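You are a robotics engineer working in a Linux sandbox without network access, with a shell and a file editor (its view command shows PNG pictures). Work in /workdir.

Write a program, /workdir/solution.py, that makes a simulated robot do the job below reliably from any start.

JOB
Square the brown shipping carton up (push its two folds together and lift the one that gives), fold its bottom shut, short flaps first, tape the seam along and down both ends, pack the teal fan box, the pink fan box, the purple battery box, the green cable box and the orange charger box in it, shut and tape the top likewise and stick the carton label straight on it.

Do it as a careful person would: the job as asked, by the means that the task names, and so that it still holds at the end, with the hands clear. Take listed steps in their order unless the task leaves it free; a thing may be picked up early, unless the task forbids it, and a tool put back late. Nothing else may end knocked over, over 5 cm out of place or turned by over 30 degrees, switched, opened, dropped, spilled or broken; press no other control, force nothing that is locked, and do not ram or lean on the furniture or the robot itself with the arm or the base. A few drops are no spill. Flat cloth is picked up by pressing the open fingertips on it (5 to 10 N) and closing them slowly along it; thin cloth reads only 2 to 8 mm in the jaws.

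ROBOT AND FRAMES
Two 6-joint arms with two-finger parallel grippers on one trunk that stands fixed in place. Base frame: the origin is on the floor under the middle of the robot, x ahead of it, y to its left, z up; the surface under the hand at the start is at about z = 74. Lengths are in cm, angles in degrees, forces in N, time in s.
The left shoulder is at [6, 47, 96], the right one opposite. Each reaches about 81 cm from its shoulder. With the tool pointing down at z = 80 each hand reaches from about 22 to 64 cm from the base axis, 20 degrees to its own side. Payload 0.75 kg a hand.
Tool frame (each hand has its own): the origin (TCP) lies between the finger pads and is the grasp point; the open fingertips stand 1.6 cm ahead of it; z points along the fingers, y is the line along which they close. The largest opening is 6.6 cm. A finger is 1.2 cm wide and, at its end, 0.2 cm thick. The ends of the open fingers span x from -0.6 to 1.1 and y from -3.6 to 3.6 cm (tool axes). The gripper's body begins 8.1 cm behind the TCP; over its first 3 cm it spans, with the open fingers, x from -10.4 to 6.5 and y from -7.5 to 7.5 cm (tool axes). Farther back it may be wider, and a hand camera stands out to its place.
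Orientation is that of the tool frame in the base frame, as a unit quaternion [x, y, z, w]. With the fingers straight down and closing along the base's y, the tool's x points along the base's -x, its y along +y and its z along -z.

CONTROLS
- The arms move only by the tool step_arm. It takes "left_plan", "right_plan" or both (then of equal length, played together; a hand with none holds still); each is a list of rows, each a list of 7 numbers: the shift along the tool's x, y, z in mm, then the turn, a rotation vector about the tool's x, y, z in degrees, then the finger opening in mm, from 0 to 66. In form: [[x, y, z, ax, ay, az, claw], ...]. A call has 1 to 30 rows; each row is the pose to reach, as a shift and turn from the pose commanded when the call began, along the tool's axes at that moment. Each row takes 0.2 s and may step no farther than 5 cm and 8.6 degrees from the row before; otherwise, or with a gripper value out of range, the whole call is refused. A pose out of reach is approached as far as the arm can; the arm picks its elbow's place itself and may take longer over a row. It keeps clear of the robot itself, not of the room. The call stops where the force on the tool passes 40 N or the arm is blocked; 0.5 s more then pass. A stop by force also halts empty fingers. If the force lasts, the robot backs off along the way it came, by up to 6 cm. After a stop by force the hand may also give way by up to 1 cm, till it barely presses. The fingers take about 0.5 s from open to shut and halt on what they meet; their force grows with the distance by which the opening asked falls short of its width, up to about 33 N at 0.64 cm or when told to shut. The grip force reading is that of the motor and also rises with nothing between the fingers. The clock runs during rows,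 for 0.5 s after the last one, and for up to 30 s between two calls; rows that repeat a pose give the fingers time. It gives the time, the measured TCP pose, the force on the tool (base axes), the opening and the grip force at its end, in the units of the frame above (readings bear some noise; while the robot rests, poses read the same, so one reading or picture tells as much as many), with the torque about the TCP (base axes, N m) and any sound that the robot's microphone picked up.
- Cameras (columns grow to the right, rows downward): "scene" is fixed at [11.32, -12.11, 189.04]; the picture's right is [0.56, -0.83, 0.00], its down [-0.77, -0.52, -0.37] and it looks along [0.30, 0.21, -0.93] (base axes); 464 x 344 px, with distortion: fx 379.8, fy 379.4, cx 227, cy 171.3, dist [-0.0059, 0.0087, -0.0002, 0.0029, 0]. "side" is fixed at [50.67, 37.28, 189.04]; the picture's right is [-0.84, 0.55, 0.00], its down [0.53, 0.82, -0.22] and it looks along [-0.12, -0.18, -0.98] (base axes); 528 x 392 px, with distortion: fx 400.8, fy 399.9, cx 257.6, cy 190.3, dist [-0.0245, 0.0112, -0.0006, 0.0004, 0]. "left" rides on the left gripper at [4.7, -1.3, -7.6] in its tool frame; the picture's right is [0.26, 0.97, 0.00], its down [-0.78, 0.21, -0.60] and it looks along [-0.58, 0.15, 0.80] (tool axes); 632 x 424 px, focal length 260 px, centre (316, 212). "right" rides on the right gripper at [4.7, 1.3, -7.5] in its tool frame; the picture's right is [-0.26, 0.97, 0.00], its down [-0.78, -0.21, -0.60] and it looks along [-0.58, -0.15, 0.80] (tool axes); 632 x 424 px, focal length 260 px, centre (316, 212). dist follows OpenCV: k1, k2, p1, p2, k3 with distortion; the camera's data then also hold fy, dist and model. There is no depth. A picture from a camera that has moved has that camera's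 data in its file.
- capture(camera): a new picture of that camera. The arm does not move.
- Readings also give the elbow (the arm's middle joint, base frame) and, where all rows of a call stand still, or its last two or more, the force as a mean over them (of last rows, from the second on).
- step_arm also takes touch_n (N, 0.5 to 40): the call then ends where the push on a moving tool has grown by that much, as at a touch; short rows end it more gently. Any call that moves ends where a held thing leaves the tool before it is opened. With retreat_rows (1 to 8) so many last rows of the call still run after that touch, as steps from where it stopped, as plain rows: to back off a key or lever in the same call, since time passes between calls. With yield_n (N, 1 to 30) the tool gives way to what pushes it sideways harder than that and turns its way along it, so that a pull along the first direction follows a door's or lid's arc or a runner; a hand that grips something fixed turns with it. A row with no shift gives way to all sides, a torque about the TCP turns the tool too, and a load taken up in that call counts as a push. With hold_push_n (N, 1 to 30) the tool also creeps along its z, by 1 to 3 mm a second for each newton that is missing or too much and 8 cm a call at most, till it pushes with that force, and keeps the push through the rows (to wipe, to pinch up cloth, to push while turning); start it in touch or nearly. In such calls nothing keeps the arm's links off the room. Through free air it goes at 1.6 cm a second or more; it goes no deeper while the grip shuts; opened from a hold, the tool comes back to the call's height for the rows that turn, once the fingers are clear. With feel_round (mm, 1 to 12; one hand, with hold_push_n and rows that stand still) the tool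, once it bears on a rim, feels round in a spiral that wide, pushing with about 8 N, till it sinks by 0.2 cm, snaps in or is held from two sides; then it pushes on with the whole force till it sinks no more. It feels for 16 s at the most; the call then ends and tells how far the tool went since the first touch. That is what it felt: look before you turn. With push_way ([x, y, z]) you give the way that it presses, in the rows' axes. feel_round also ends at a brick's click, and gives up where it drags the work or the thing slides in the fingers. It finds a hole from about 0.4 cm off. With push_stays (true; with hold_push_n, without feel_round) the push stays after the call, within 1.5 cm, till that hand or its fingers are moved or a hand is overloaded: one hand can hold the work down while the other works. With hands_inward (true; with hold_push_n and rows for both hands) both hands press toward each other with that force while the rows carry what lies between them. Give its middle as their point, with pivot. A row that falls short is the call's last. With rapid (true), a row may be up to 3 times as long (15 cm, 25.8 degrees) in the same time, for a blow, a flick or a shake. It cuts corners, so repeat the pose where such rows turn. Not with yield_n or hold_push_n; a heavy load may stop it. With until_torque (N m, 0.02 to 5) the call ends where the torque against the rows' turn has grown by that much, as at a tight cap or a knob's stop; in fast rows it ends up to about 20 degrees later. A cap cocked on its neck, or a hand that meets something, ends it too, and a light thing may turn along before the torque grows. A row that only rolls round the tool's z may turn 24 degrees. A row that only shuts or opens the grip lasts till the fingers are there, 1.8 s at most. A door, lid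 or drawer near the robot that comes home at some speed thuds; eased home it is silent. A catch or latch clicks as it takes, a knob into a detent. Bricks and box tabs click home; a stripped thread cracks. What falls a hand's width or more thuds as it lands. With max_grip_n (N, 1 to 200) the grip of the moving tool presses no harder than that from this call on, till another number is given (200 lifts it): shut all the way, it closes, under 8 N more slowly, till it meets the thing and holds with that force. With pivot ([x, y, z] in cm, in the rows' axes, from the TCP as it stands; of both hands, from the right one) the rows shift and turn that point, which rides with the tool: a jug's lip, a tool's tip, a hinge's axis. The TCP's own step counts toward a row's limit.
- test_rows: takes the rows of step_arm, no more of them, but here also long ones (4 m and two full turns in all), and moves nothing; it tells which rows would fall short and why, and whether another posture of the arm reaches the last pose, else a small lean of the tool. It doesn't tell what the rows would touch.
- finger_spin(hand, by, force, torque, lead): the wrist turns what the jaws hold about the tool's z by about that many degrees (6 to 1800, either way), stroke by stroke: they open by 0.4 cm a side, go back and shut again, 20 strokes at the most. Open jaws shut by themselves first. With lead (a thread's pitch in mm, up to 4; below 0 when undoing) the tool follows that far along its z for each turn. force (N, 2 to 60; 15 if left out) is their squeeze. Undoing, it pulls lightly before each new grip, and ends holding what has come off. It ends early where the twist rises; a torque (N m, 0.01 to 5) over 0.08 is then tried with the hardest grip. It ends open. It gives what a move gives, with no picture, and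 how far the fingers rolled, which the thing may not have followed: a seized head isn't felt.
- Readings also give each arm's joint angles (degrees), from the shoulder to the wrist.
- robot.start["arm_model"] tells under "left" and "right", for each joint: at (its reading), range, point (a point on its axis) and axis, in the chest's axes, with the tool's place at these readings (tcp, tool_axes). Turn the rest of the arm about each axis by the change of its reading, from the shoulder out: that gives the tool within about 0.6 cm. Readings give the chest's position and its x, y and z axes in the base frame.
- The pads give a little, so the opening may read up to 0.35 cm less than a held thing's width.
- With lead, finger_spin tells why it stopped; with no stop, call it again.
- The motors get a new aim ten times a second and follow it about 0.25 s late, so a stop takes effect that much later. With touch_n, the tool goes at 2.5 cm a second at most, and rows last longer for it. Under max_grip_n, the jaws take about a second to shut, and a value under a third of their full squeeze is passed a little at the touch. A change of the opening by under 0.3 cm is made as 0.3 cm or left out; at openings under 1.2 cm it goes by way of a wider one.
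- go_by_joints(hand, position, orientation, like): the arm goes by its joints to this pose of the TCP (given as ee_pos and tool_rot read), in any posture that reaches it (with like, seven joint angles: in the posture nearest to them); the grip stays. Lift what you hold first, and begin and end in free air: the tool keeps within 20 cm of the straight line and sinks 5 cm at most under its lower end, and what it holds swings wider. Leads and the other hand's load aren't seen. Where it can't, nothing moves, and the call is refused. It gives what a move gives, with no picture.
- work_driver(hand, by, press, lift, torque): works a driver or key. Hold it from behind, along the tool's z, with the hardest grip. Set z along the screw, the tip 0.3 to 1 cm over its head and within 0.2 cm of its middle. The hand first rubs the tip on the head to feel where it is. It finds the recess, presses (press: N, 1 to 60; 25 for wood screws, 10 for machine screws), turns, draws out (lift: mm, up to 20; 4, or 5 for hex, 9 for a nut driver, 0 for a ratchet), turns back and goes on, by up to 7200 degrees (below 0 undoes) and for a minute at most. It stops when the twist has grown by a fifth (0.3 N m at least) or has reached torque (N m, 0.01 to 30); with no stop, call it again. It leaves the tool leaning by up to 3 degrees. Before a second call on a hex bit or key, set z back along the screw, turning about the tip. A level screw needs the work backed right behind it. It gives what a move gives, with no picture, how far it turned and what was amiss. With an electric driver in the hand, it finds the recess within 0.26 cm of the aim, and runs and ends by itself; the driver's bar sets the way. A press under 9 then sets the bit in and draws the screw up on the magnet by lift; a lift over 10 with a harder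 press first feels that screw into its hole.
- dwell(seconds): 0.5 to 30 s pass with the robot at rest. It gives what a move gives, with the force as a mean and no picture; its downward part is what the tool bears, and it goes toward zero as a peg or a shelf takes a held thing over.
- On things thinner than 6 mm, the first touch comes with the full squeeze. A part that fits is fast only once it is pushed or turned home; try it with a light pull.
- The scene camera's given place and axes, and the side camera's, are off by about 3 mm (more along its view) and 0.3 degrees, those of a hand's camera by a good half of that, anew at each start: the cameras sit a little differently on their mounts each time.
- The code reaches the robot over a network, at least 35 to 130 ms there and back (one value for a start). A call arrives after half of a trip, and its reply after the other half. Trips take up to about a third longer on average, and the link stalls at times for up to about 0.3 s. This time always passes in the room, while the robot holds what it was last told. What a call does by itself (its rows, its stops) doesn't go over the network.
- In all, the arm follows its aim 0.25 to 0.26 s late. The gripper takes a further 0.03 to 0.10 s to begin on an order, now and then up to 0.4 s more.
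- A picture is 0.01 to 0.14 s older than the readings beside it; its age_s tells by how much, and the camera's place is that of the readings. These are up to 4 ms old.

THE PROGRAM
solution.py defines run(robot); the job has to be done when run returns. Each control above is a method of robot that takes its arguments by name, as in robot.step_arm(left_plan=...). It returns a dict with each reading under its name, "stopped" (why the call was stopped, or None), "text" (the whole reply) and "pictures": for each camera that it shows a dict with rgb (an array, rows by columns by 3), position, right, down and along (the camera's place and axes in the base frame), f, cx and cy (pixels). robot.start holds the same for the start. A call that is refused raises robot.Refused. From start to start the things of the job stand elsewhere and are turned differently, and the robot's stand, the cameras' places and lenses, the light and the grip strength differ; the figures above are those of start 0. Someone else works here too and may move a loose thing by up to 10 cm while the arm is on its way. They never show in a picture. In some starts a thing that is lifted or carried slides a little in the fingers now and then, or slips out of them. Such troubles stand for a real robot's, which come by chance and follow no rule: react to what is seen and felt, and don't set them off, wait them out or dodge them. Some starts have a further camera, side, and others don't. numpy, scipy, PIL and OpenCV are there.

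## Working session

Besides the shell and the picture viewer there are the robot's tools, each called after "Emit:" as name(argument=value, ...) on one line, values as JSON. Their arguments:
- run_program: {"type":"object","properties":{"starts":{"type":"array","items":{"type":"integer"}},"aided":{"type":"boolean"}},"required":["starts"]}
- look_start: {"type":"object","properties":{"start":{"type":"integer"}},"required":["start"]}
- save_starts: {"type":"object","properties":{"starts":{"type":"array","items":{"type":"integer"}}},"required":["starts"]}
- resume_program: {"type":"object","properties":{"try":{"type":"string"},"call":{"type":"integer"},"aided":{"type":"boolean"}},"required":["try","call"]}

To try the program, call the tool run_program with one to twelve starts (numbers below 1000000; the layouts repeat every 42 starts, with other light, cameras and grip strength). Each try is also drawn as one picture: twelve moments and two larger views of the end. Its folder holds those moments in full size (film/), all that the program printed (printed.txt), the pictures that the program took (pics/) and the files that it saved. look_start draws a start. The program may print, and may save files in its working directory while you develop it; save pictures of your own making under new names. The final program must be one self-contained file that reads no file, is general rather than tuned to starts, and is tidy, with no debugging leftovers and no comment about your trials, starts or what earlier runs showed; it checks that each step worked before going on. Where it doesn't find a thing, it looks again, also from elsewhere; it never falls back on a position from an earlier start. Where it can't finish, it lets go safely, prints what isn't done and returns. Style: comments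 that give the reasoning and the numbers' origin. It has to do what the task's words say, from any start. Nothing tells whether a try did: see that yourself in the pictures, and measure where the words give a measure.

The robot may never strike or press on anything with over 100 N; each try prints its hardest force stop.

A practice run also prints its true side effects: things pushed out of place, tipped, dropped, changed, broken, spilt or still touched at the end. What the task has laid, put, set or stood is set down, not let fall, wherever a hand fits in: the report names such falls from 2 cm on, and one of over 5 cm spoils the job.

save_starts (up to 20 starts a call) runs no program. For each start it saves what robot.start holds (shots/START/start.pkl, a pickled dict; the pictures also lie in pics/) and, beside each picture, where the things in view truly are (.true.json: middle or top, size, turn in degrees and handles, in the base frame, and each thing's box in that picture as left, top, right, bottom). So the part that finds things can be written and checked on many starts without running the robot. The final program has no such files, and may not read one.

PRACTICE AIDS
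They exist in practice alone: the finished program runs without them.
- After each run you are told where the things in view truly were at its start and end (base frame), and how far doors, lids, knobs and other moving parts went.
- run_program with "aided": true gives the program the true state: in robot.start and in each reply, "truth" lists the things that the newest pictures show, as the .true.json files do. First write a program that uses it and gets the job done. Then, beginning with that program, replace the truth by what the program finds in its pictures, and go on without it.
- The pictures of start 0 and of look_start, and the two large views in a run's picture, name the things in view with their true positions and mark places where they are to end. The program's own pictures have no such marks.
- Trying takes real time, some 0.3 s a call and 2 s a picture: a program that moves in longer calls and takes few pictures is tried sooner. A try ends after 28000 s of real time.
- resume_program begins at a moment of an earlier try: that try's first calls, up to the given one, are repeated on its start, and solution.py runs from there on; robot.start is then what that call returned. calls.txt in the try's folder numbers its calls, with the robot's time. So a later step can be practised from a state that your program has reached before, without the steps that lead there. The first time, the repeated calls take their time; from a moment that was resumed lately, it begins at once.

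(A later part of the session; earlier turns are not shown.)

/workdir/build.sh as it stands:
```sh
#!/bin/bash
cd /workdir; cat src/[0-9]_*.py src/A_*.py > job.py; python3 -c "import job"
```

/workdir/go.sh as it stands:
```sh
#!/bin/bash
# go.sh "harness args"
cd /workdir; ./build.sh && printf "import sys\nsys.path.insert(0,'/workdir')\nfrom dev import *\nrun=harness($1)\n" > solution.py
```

View /workdir/runs/162_start212/film.png

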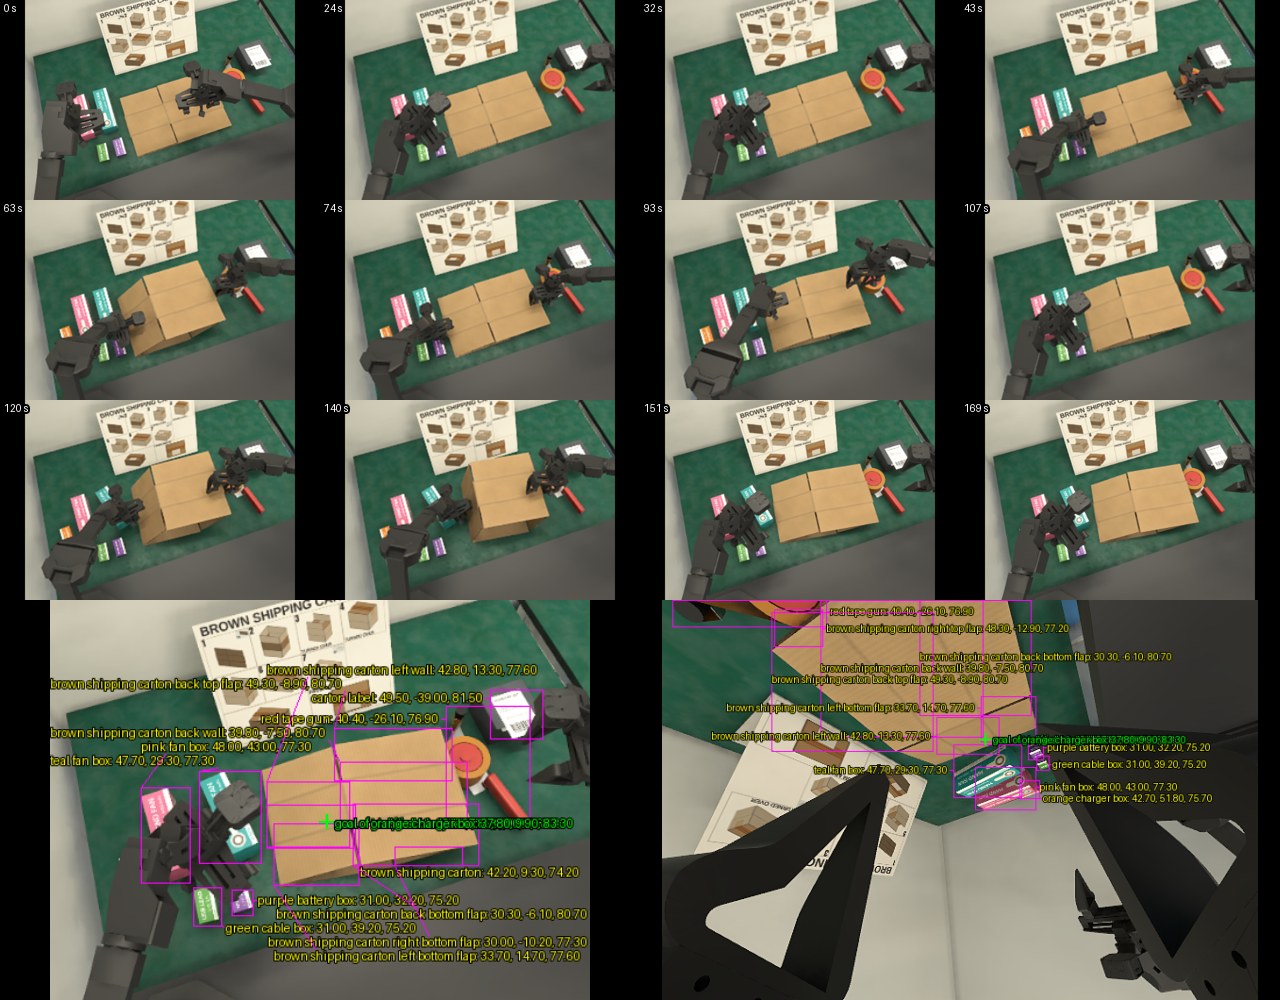

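View /workdir/runs/162_start215/film.png

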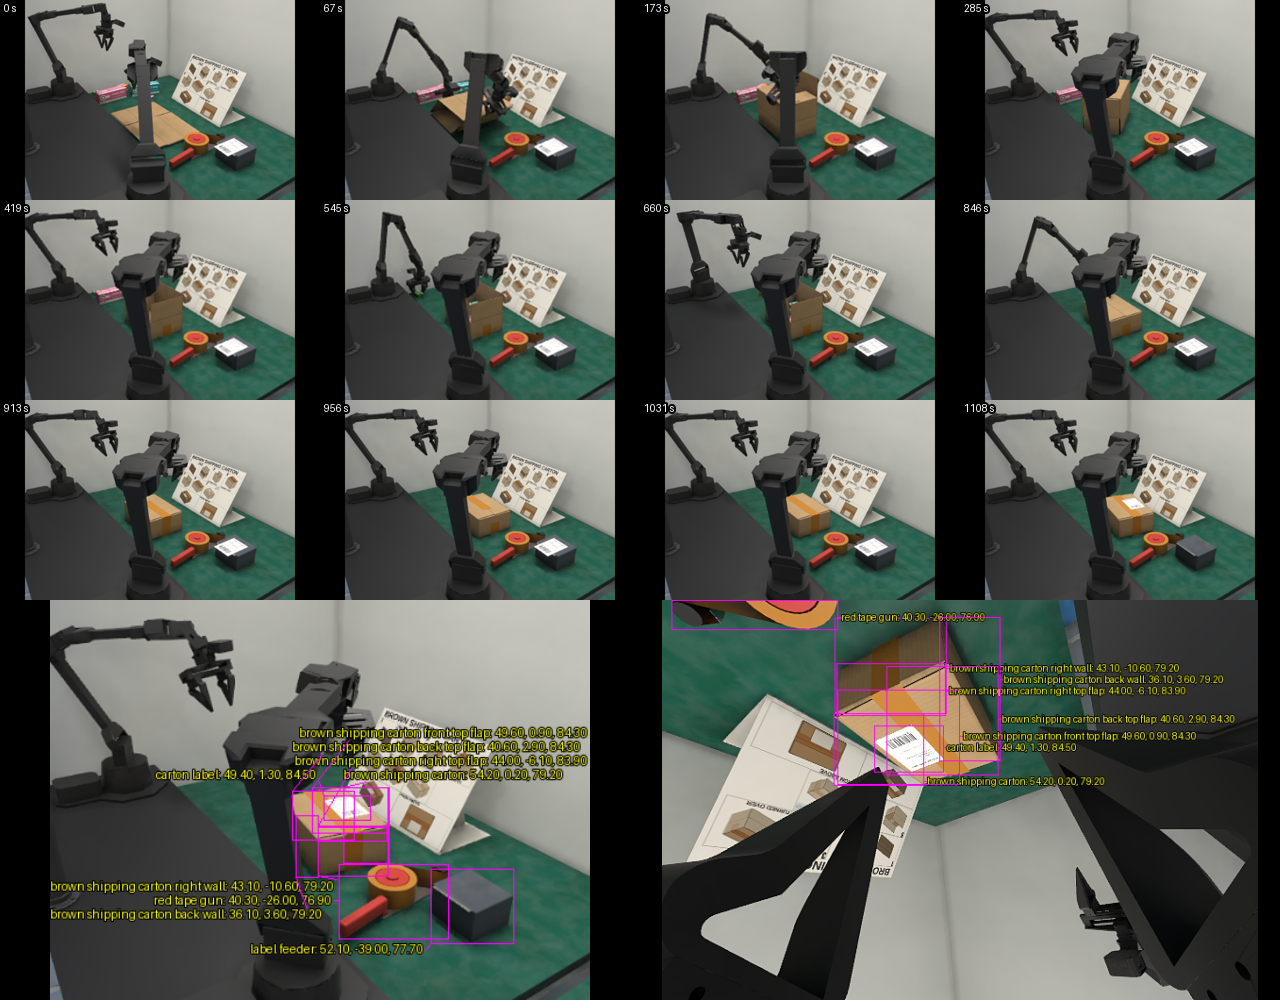

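```bash
cd /workdir; ls runs/162_start212/pics | tr '\n' ' '; sed -n 20,110p runs/162_start212/calls.txt | cut -c1-140
```

```text
000_left.json 000_left.png 000_right.json 000_right.png 000_scene.json 000_scene.png 000_side.json 000_side.png 005_left.json 005_left.png 006_right.json 006_right.png 008_left.json 008_left.png 009_right.json 009_right.png 011_left.json 011_left.png 012_right.json 012_right.png 015_left.json 015_left.png 016_right.json 016_right.png 018_left.json 018_left.png 019_right.json 019_right.png 022_scene.json 022_scene.png 023_side.json 023_side.png 024_left.json 024_left.png 025_right.json 025_right.png 027_left.json 027_left.png 028_right.json 028_right.png 031_scene.json 031_scene.png 032_side.json 032_side.png 033_left.json 033_left.png 034_right.json 034_right.png 078_scene.json 078_scene.png 079_side.json 079_side.png 080_left.json 080_left.png 081_right.json 081_right.png 096_scene.json 096_scene.png 097_side.json 097_side.png 098_left.json 098_left.png 099_right.json 099_right.png 113_scene.json 113_scene.png 114_side.json 114_side.png 115_left.json 115_left.png 116_right.json 116_right.png 20 24.5 s capture
21 24.5 s capture
22 24.6 s capture
23 27.6 s step_arm
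24 27.7 s capture
25 27.8 s capture
26 32.1 s step_arm
27 32.2 s capture
28 32.3 s capture
29 32.3 s capture
30 32.4 s capture
31 37.0 s step_arm
32 38.4 s step_arm
33 39.7 s step_arm
34 40.7 s step_arm
35 43.4 s step_arm
36 45.4 s step_arm
37 49.0 s step_arm
38 51.6 s step_arm
39 53.0 s step_arm
40 54.0 s step_arm
41 55.7 s step_arm
42 57.1 s step_arm
43 59.7 s step_arm
44 63.4 s step_arm
45 65.2 s step_arm
46 68.0 s step_arm
47 69.1 s step_arm
48 72.3 s step_arm
49 73.7 s step_arm
50 74.4 s step_arm
51 79.0 s step_arm
52 80.2 s step_arm
53 82.7 s step_arm
54 84.3 s step_arm
55 85.7 s step_arm
56 87.8 s step_arm
57 89.4 s step_arm
58 93.0 s step_arm
59 99.5 s dwell
60 104.5 s step_arm
61 107.1 s step_arm
62 107.1 s capture
63 107.2 s capture
64 107.3 s capture
65 107.3 s capture
66 111.1 s step_arm
67 112.4 s step_arm
68 113.2 s step_arm
69 117.4 s step_arm
70 118.4 s step_arm
71 119.9 s step_arm
72 122.1 s step_arm
73 122.8 s step_arm
74 124.4 s step_arm
75 125.8 s step_arm
76 128.7 s step_arm
77 128.8 s capture
78 128.9 s capture
79 128.9 s capture
80 129.0 s capture
81 132.9 s step_arm
82 134.5 s step_arm
83 135.2 s step_arm
84 139.8 s step_arm
85 140.7 s step_arm
86 142.3 s step_arm
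87 144.5 s step_arm
88 145.2 s step_arm
89 146.8 s step_arm
90 148.2 s step_arm
91 150.9 s step_arm
92 151.0 s capture
93 151.1 s capture
94 151.1 s capture
95 151.2 s capture
96 155.0 s step_arm
97 156.4 s step_arm
98 157.4 s step_arm
99 158.4 s step_arm
100 159.9 s step_arm
101 162.1 s step_arm
102 162.8 s step_arm
103 164.4 s step_arm
104 166.6 s step_arm
105 169.4 s step_arm
```

```bash
cd /workdir; cp solution.py tmp/final162.py; ./go.sh "0,1,log=(1,),peek=(1,),cams=('scene',),names=('teal','purple'),size=34,every=lambda w:not w.startswith(('touch','go:','push_again'))"
```

```text
(no output)
```

Emit:
run_program(starts=[212], aided=true)

```text
start 212: the program ran to its end; ended at 252 s after 221 calls; force stops 3, the hardest at 45 N; side effects: none; picture: runs/163_start212/film.png
truly, at the start (base frame, cm): brown shipping carton middle [39.0, 14.0, 74.2], turned -90.0 degrees; teal fan box middle [48.0, 33.5, 77.3], turned 0.0 degrees; brown shipping carton inside top [34.5, 14.0, 83.3], turned -90.0 degrees; pink fan box middle [48.0, 43.0, 77.3], turned 2.0 degrees; purple battery box middle [31.0, 32.2, 75.2], turned 0.0 degrees; green cable box middle [31.0, 39.2, 75.2], turned -3.0 degrees; orange charger box middle [42.7, 51.8, 75.7], turned -175.0 degrees; carton label middle [49.5, -39.0, 81.5], turned -90.0 degrees; brown shipping carton back bottom flap middle [29.4, -4.0, 75.2], turned to 0.0 degrees (shut 90.0, open 0.0); brown shipping carton back wall middle [39.0, -4.0, 75.2], turned to 178.0 degrees (shut 90.0, open 0.0); brown shipping carton front bottom flap middle [29.4, 14.0, 74.2], turned to 0.0 degrees (shut 90.0, open 0.0); brown shipping carton left bottom flap middle [29.8, 17.5, 74.9], turned to 0.0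 degrees (shut 90.0, open 0.0); brown shipping carton left wall middle [39.0, 17.5, 74.9], turned to 2.0 degrees (shut 90.0, open 0.0); brown shipping carton back top flap middle [48.6, -4.0, 75.2], turned to 0.0 degrees (shut 90.0, open 0.0); brown shipping carton front top flap middle [48.6, 14.0, 74.2], turned to 0.0 degrees (shut 90.0, open 0.0); brown shipping carton left top flap middle [48.2, 17.5, 74.9], turned to 0.0 degrees (shut 90.0, open 0.0)
truly, at the end (base frame, cm): brown shipping carton middle [45.0, 12.4, 74.2], turned -104.0 degrees; teal fan box middle [48.3, 33.0, 77.3], turned 6.0 degrees; brown shipping carton inside top [40.7, 13.5, 83.3], turned -104.0 degrees; pink fan box middle [48.1, 43.8, 77.3], turned -3.0 degrees; purple battery box middle [31.0, 32.8, 75.2], turned -4.0 degrees; green cable box middle [31.0, 39.2, 75.2], turned -3.0 degrees; orange charger box middle [42.7, 51.8, 75.7], turned -175.0 degrees; carton label middle [49.5, -39.0, 81.5], turned -90.0 degrees; red tape gun middle [40.4, -26.1, 76.9], turned 10.0 degrees; brown shipping carton left bottom flap middle [36.9, 18.0, 74.9], turned to 0.1 degrees (shut 90.0, open 0.0); brown shipping carton front bottom flap middle [35.7, 14.7, 74.2], turned to 0.0 degrees (shut 90.0, open 0.0); brown shipping carton back bottom flap middle [31.3, -2.8, 75.2], turned to 0.1 degrees (shut 90.0, open 0.0); brown shipping carton back wall middle [40.7, -5.1, 75.2], turned to 178.0 degrees (shut 90.0, open 0.0); brown shipping carton left wall middle [45.9, 15.8, 74.9], turned to 2.0 degrees (shut 90.0, open 0.0); brown shipping carton back top flap middle [50.0, -7.4, 75.2], turned to 0.0 degrees (shut 90.0, open 0.0); label feeder middle [52.1, -39.0, 77.7], turned -90.0 degrees
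truly, parts that move: brown shipping carton back bottom flap turns from 90 (shut) to 0 (open) degrees: 0 at the start, 0 to 0.1 on the way, 0.1 at the end; brown shipping carton back wall turns from 90 (shut) to 0 (open) degrees: 178 at the start, 99.6 to 178 on the way, 178 at the end; brown shipping carton front bottom flap turns from 90 (shut) to 0 (open) degrees: 0 at the start, 0 to 0.1 on the way, 0 at the end; brown shipping carton left bottom flap turns from 90 (shut) to 0 (open) degrees: 0 at the start, 0 to 0.6 on the way, 0.1 at the end; brown shipping carton left wall turns from 90 (shut) to 0 (open) degrees: 2 at the start, 2 to 80.5 on the way, 2 at the end; brown shipping carton back top flap turns from 90 (shut) to 0 (open) degrees: 0 at the start, 0 to 0 on the way, 0 at the end; brown shipping carton front top flap turns from 90 (shut) to 0 (open) degrees: 0 at the start, 0 to 0.8 on the way, 0.6 at the end; brown shipping carton left top flap turns from 90 (shut) to 0 (open) degrees: 0 at the start, 0 to 0 on the way, -0 at the end
```

```bash
cd /workdir; grep -av "^   !" runs/163_start212/log.txt | cut -c1-215 | head -60; grep -a "go:\|touch" runs/163_start212/all.txt | cut -c1-200 | head -24
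```

```text
== 0 finding the things: call 26 t=32 cpu=4 carton 38.5 4.9 1 | C[39.0 14.0 74.2]-90/0 bw178 lw2 purple[31.0 32.2 75.2]0/0 rw2 teal[48.0 33.5 77.3]0/0
roomiest [38.5  4.9  0.3] -3 0.0
#35 prise:1109 L e[-0.1 -0.1 -0.1] F[-2 1 1] o0.0 R e[-0.1 0.1 0.0] F[-3 -2 1] o0.0 | bw178 lw2 purple[31.0 32.2 75.2]0/0 teal[48.0 33.5 77.3]0/0
#41 prise:1114 L e[0.4 -0.1 0.4] F[3 -1 -4] o0.0 R e[0.3 0.1 0.5] F[3 4 -3] o0.0 | bw178 lw2 purple[31.0 32.2 75.2]0/0 teal[48.1 33.5 77.3]0/0
#43 prise:1114 L e[-0.1 0.0 -0.1] F[1 0 3] o0.0 R e[0.0 -0.1 0.0] F[-0 0 2] o0.0 | bw178 lw2 purple[31.0 32.2 75.2]0/0 teal[48.1 33.5 77.3]0/0
level [ 0.  -0.2]
#45 prise:1117 R e[-0.2 0.3 0.1] F[-2 -9 2] o0.0 | bw178 lw2 purple[31.0 32.2 75.2]0/0 teal[48.1 33.5 77.3]0/0
apart 43.63817592534501
apart 43.304782555166625
apart 40.019659040757105
#52 prise:1127 R e[0.2 0.0 -0.1] F[0 0 -4] o0.0 | bw170 lw10 purple[31.0 32.2 75.2]0/0 teal[48.1 33.5 77.3]0/0
#54 open_up:1139 L e[0.1 -0.0 0.1] F[4 -3 -2] o0.0 R e[0.1 0.0 0.2] F[1 2 -2] o6.6 | bw170 lw10 purple[31.0 32.2 75.2]0/0 teal[48.1 33.5 77.3]0/0
#56 open_up:1139 L e[0.0 -0.1 0.0] F[1 -0 2] o0.0 R e[0.0 -0.0 0.2] F[1 1 2] o6.6 | bw170 lw10 purple[31.0 32.2 75.2]0/0 teal[48.1 33.5 77.3]0/0
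#58 open_up:1139 L e[-0.2 -0.0 0.0] F[-3 0 2] o0.0 R e[-0.1 -0.1 0.0] F[1 -1 3] o6.6 | bw170 lw10 purple[31.0 32.2 75.2]0/0 teal[48.1 33.5 77.3]0/0
#60 open_up:1144 L e[0.5 0.4 -0.1] F[0 7 -1] o0.0 R e[0.3 -0.2 -0.1] F[-4 -10 1] o6.6 | C[39.7 3.4 74.5]-89/1 bw100 lw80 purple[31.0 32.2 75.2]0/0 teal[48.1 33.5 77.3]0/0
#62 open_up:1148 R e[0.2 -0.2 -0.2] F[-2 -6 11] o6.6 | C[39.9 3.3 74.2]-89/0 bw100 lw80 purple[31.0 32.2 75.2]0/0 teal[48.1 33.5 77.3]0/0
#64 open_up:1150 L e[-0.0 0.4 -0.2] F[0 -1 -3] o0.0 | C[39.9 3.4 74.2]-89/0 bw100 lw80 purple[31.0 32.2 75.2]0/0 teal[48.1 33.5 77.3]0/0
#66 overbend:1161 L e[-0.4 -0.2 -0.2] F[-5 4 -2] o0.0 | C[39.9 3.4 74.2]-89/0 bw100 lw80 purple[31.0 32.2 75.2]0/0 teal[48.1 33.5 77.3]0/0
#68 overbend:1162 L e[0.2 0.2 -0.2] F[1 -1 13] o0.0 | C[39.9 3.4 74.2]-89/0 bw100 lw80 purple[31.0 32.2 75.2]0/0 teal[48.1 33.5 77.3]0/0
#70 overbend:1164 L e[0.2 0.3 -0.9] F[4 -5 0] o0.0 R e[-0.8 0.1 -1.0] F[-3 -4 1] o6.6 | C[40.5 13.8 74.2]-94/0 bw158 lw22 purple[31.0 32.2 75.2]0/0 teal[48.1 33.5 77.3]0/0
#72 overbend:1167 R e[0.1 0.1 -0.4] F[4 4 1] o6.6 | C[40.5 13.8 74.2]-94/0 bw158 ftf1 lw22 purple[31.0 32.2 75.2]0/0 teal[48.1 33.5 77.3]0/0
#74 overbend:1168 L e[0.3 0.1 -0.1] F[4 -4 -2] o0.0 | C[40.5 13.8 74.2]-94/0 bw158 ftf1 lw22 purple[31.0 32.2 75.2]0/0 teal[48.1 33.5 77.3]0/0
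#77 overbend:1170 L e[0.2 0.1 -0.3] F[0 -0 -2] o0.0 | C[40.5 13.8 74.2]-94/0 bw158 lw22 purple[31.0 32.2 75.2]0/0 teal[48.1 33.5 77.3]0/0
tube [40.  13.6 -3.8 21.6]
#84 open_up:1139 L e[0.1 -0.0 -0.1] F[1 -1 2] o0.0 R e[-0.4 -0.2 0.1] F[-2 -2 1] o6.6 | C[40.5 13.8 74.2]-94/0 bw158 lw22 purple[31.0 32.2 75.2]0/0 rw22 teal[48.1 33.5 77.3]0/0
#86 open_up:1139 L e[-0.0 -0.4 0.2] F[-0 -1 4] o0.0 R e[0.1 -0.1 0.2] F[-0 1 2] o6.6 | C[40.5 13.8 74.2]-94/0 bw158 lw22 purple[31.0 32.2 75.2]0/0 rw22 teal[48.1 33.5 77.3]0/0
#88 open_up:1139 L e[-0.0 0.1 -0.1] F[-1 -0 5] o0.0 R e[-0.1 0.1 0.1] F[0 0 1] o6.6 | C[40.5 13.8 74.2]-94/0 bw158 lw22 purple[31.0 32.2 75.2]0/0 rw22 teal[48.2 34.4 77.3]-5/0
#90 open_up:1144 L e[0.3 0.7 -0.3] F[0 6 -0] o0.0 R e[0.1 0.1 -0.1] F[-4 -9 1] o6.6 | C[40.1 3.7 74.4]-93/1 bw101 lw79 purple[31.0 32.2 75.2]0/0 rw79 teal[48.2 33.7 77.3]-1/0
#92 open_up:1148 R e[0.2 0.0 -0.2] F[-1 -4 12] o6.6 | C[40.2 3.6 74.2]-93/0 bw100 lw80 purple[31.0 32.2 75.2]0/0 rw80 teal[48.2 33.7 77.3]-1/0
#94 open_up:1150 L e[0.2 0.6 -0.4] F[1 -1 -2] o0.0 | C[40.2 3.7 74.2]-93/0 bw100 lw80 purple[31.0 32.2 75.2]0/0 rw80 teal[48.2 33.7 77.3]-1/0
#96 overbend:1161 L e[-0.3 -0.2 -0.1] F[-4 5 -1] o0.0 | C[40.2 3.7 74.2]-93/0 bw100 lw80 purple[31.0 32.2 75.2]0/0 rw80 teal[48.2 33.7 77.3]-1/0
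#98 overbend:1162 L e[0.2 0.3 -0.3] F[1 -2 12] o0.0 | C[40.2 3.7 74.2]-93/0 bw100 lw80 purple[31.0 32.2 75.2]0/0 rw80 teal[48.2 33.7 77.3]-1/0
#100 overbend:1164 L e[0.2 0.3 -1.1] F[4 -4 -1] o0.0 R e[-0.6 -0.0 -1.2] F[-3 -6 -1] o6.6 | C[41.9 16.4 74.6]-98/2 bw126 lbf1 lw54 purple[31.0 32.6 75.2]-3/0 rw54 teal[48.2 33.7 77.3]-1/0
#102 overbend:1167 R e[0.1 0.3 -0.5] F[4 4 0] o6.6 | C[42.1 16.5 74.2]-97/0 bw158 ftf1 lbf1 lw22 purple[31.0 32.6 75.2]-3/0 teal[48.2 33.7 77.3]-1/0
#104 overbend:1168 L e[0.2 0.1 -0.2] F[5 -2 -1] o0.0 | C[42.1 16.5 74.2]-97/0 bw158 ftf1 lbf1 lw22 purple[31.0 32.6 75.2]-3/0 rw22 teal[48.2 33.7 77.3]-1/0
#107 overbend:1170 L e[0.2 0.1 -0.4] F[0 -0 -2] o0.0 | C[42.1 16.5 74.2]-97/0 bw158 lbf1 lw22 purple[31.0 32.6 75.2]-3/0 rw22 teal[48.2 33.7 77.3]-1/0
tube [41.7 16.4 -7.1 21.5]
#114 open_up:1139 L e[-0.4 0.1 -0.4] F[-2 0 1] o0.0 R e[-0.3 -0.1 -0.1] F[-3 -3 0] o6.6 | C[42.1 16.5 74.2]-97/0 bw158 lbf1 lw22 purple[31.0 32.6 75.2]-3/0 rw22 teal[48.2 33.7 77.3]-1/0
#116 open_up:1139 L e[0.0 0.0 0.0] F[1 0 0] o0.0 R e[0.0 0.0 0.0] F[-0 1 -4] o6.6 | C[42.1 16.5 74.2]-97/0 bw158 lbf1 lw22 purple[31.0 32.6 75.2]-3/0 rw22 teal[48.3 33.8 77.3]-1/0
FAILED in 1 call 120 Trouble('the arm was stopped: stopped in row 4 (left hand): the force on the tool passed i C[42.1 16.5 74.2]-97/0 bw158 lbf1 lw22 purple[31.0 32.6 75.2]-3/0 rw22 teal[48.3 33.8 77.3]-1/0 ['squar
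While squaring the carton, the arm was stopped: stopped in row 4 (left hand): the force on the tool passed its limit at 40 N (the readings are from after the stop); the commanded pose is now the measured one.
#122 back_off:2108 L e[0.0 -0.1 0.1] F[1 -1 3] o0.6 | C[42.1 16.5 74.2]-97/0 bw158 lbf1 lw22 purple[31.0 32.6 75.2]-3/0 rw22 teal[48.3 33.8 77.3]-1/0
#124 back_off:2110 L e[0.2 0.0 -0.0] F[1 -1 -4] o0.6 | C[42.1 16.5 74.2]-97/0 bw158 lbf1 lw22 purple[31.0 32.6 75.2]-3/0 rw22 teal[48.3 33.9 77.3]-2/0
#126 lift:897 L e[0.1 0.2 0.1] F[1 -0 -3] o0.6 | C[42.1 16.5 74.2]-97/0 bw158 lw22 purple[31.0 32.6 75.2]-3/0 rw22 teal[48.3 33.9 77.3]-2/0
#128 back_off:2108 R e[0.1 0.1 0.3] F[1 1 -3] o6.6 | C[42.1 16.5 74.2]-97/0 bw158 lw22 purple[31.0 32.6 75.2]-3/0 rw22 teal[48.3 33.9 77.3]-2/0
#130 back_off:2110 R e[0.2 -0.0 0.8] F[1 0 -2] o6.6 | C[42.1 16.5 74.2]-97/0 bw158 lw22 purple[31.0 32.6 75.2]-3/0 rw22 teal[48.3 33.9 77.3]-2/0
#132 lift:897 R e[0.1 -0.1 0.8] F[0 -0 -3] o6.6 | C[42.1 16.5 74.2]-97/0 bw158 lbf1 lw22 purple[31.0 32.6 75.2]-3/0 rw22 teal[48.3 33.9 77.3]-2/0
tube [41.7 16.4 -7.1 21.5]
#139 open_up:1139 L e[-0.3 0.2 -0.3] F[-4 2 1] o0.0 R e[-0.0 0.2 -0.1] F[-4 -3 0] o6.6 | C[42.1 16.5 74.2]-97/0 bw158 lbf1 lw22 purple[31.0 32.6 75.2]-3/0 rw22 teal[48.3 33.9 77.3]-2/0
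#141 open_up:1139 L e[0.5 -0.6 0.6] F[-0 -1 10] o0.0 R e[0.3 0.1 0.1] F[0 1 2] o6.6 | C[42.1 16.5 74.2]-97/0 bw158 lbf1 lw22 purple[31.0 32.6 75.2]-3/0 rw22 teal[48.6 35.0 77.3]-8/0
#143 open_up:1139 L e[0.0 -0.0 -0.0] F[-1 -1 7] o0.0 R e[-0.1 0.1 0.0] F[0 0 2] o6.6 | C[42.1 16.5 74.2]-97/0 bw158 lbf1 lw22 purple[31.0 32.6 75.2]-3/0 rw22 teal[48.9 36.6 77.3]-10/0
#145 open_up:1144 L e[0.0 0.0 0.0] F[-3 -0 7] o0.0 R e[0.0 0.0 0.0] F[1 0 2] o6.6 | C[41.2 4.1 74.4]-98/1 bw103 lbf1 lw77 purple[31.0 32.8 75.2]-4/0 rw77 teal[48.7 30.8 78.2]8/24
FAILED in 1 call 149 Trouble('the arm was stopped: stopped in row 17 (left hand): the force on the tool passed  C[41.2 4.1 74.4]-98/1 bw103 lbf1 lw77 purple[31.0 32.8 75.2]-4/0 rw77 teal[48.7 30.8 78.2]8/24 ['square
While squaring the carton, the arm was stopped: stopped in row 17 (left hand): the force on the tool passed its limit at 45 N (the readings are from after the stop); the commanded pose is now the measured one.
#151 back_off:2108 L e[0.0 0.2 -0.1] F[0 1 4] o0.6 | C[41.1 4.1 74.3]-98/1 bw102 lbf1 lw78 purple[31.0 32.8 75.2]-4/0 rw78 teal[48.7 30.9 78.2]8/23
#153 back_off:2110 L e[0.2 0.3 -0.6] F[3 -3 -3] o0.6 | C[42.2 9.1 75.3]-99/5 bw127 lbf1 lw53 purple[31.0 32.8 75.2]-4/0 rw53 teal[48.4 32.7 77.3]8/0
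#155 lift:897 L e[0.1 0.5 -0.8] F[0 -1 -2] o0.6 | C[42.2 9.1 75.3]-99/5 bw127 lbf1 lw53 purple[31.0 32.8 75.2]-4/0 rw53 teal[48.4 32.7 77.3]8/0
#157 back_off:2108 R e[-0.1 -0.0 -0.2] F[0 0 0] o6.6 | C[42.2 9.1 75.3]-99/5 bw127 lbf1 lw53 purple[31.0 32.8 75.2]-4/0 rw53 teal[48.4 32.7 77.3]8/0
#159 back_off:2110 R e[-0.4 0.0 -1.6] F[1 0 -3] o6.6 | C[42.1 9.7 74.2]-100/0 bw159 lbf1 lw21 purple[31.0 32.8 75.2]-4/0 rw21 teal[48.4 32.7 77.3]8/0
#161 lift:897 R e[-0.4 0.0 -1.6] F[1 1 -3] o6.6 | C[42.1 9.7 74.2]-100/0 bw159 lbf1 lw21 purple[31.0 32.8 75.2]-4/0 rw21 teal[48.4 32.7 77.3]8/0
#31 go:1098 L p[35.5 24.1 85.8] e[0.1 -0.1 -0.2] P[0 0 0] F[1 0 1] o0.00 s[-0.0 0.6 0.3 0.0 -0.0 -0.1] R p[35.5 -12.9 85.7] e[-0.1 -0.0 -0.3] P[0 0 0] F[-4 -3 0] o0.00 s[-0.0 0.8 0.6 0.2 -0.1 -0.1]
#32 go:1098 L p[35.5 24.2 76.4] e[0.0 0.0 -0.0] P[0 0 0] F[2 -1 2] o0.00 s[-0.0 0.7 0.1 -0.3 0.2 0.0] R p[35.7 -12.7 76.4] e[0.1 0.1 -0.0] P[0 0 0] F[1 1 1] o0.00 s[0.1 1.0 0.2 -0.0 0.0 0.0]
#33 go:1098 L p[35.4 29.9 76.1] e[0.0 -0.1 -0.1] P[0 0 0] F[3 -2 -2] o0.00 s[-0.0 0.7 0.1 -0.3 0.2 0.0] R p[35.7 -18.7 76.0] e[0.1 -0.1 -0.2] P[0 0 0] F[4 4 -3] o0.00 s[0.1 1.0 0.2 -0.0 0.0 0.0]
#36 touch:346 L p[35.5 27.8 73.9] e[0.0 0.0 0.0] P[0 0 0] F[-2 0 3] o0.00 s[0.3 0.8 0.2 -0.3 -0.1 0.3]
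#37 touch:346 L p[36.2 27.6 73.9] e[0.0 0.0 0.0] P[0 0 0] F[-2 0 4] o0.00 s[0.3 0.8 0.2 -0.3 -0.1 0.3]
#38 touch:346 R p[36.2 -17.3 73.7] e[0.0 0.0 0.0] P[0 0 0] F[-2 -1 4] o0.00 s[0.2 0.9 0.4 -0.1 -0.1 0.1]
#39 touch:346 R p[36.6 -17.0 73.8] e[0.0 0.0 0.0] P[0 0 0] F[-2 -1 0] o0.00 s[0.2 0.9 0.4 -0.1 -0.1 0.1]
#46 go:1098 L p[35.5 27.6 74.0] e[0.1 0.4 -0.0] P[0 -10 -5] F[-2 13 -1] o0.00 s[0.1 0.4 -0.0 -0.2 0.0 0.5] R p[35.5 -15.5 73.9] e[-0.1 0.3 0.2] P[-0 10 -4] F[0 -11 -1] o0.00 s[-0.1 0.7 -0.4 0.1 1.0 -0
#47 go:1098 L p[35.7 27.4 74.1] e[0.3 0.2 0.1] P[0 -22 -3] F[-1 24 -2] o0.00 s[0.1 0.4 -0.0 -0.2 0.0 0.5] R p[36.0 -15.4 75.8] e[0.4 0.3 0.2] P[-0 22 0] F[4 -19 -2] o0.00 s[-0.1 0.7 -0.4 0.1 1.0 -0.4]
#48 go:1098 L p[35.5 27.1 74.5] e[0.1 -0.1 -0.1] P[0 -6 -1] F[3 3 -6] o0.00 s[0.1 0.4 -0.0 -0.2 0.0 0.5] R p[35.8 -10.7 86.1] e[0.2 0.1 0.2] P[-0 6 0] F[1 -4 -2] o0.00 s[-0.1 0.7 -0.4 0.1 1.0 -0.4]
#49 go:1098 L p[35.5 27.1 74.5] e[0.1 -0.1 0.0] P[0 -5 -1] F[3 2 -5] o0.00 s[0.1 0.4 -0.0 -0.2 0.0 0.5] R p[35.7 -9.1 87.6] e[0.1 0.1 0.2] P[-0 5 0] F[1 -4 -1] o0.00 s[-0.1 0.7 -0.4 0.1 1.0 -0.4]
#50 go:1098 L p[35.5 28.5 74.2] e[0.1 -0.0 0.1] P[0 0 0] F[4 -2 -2] o0.00 s[0.1 0.4 -0.0 -0.2 0.0 0.5] R p[35.9 -16.5 78.1] e[0.2 0.1 0.3] P[0 0 0] F[1 0 1] o0.00 s[-0.1 0.7 -0.4 0.1 1.0 -0.4]
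```

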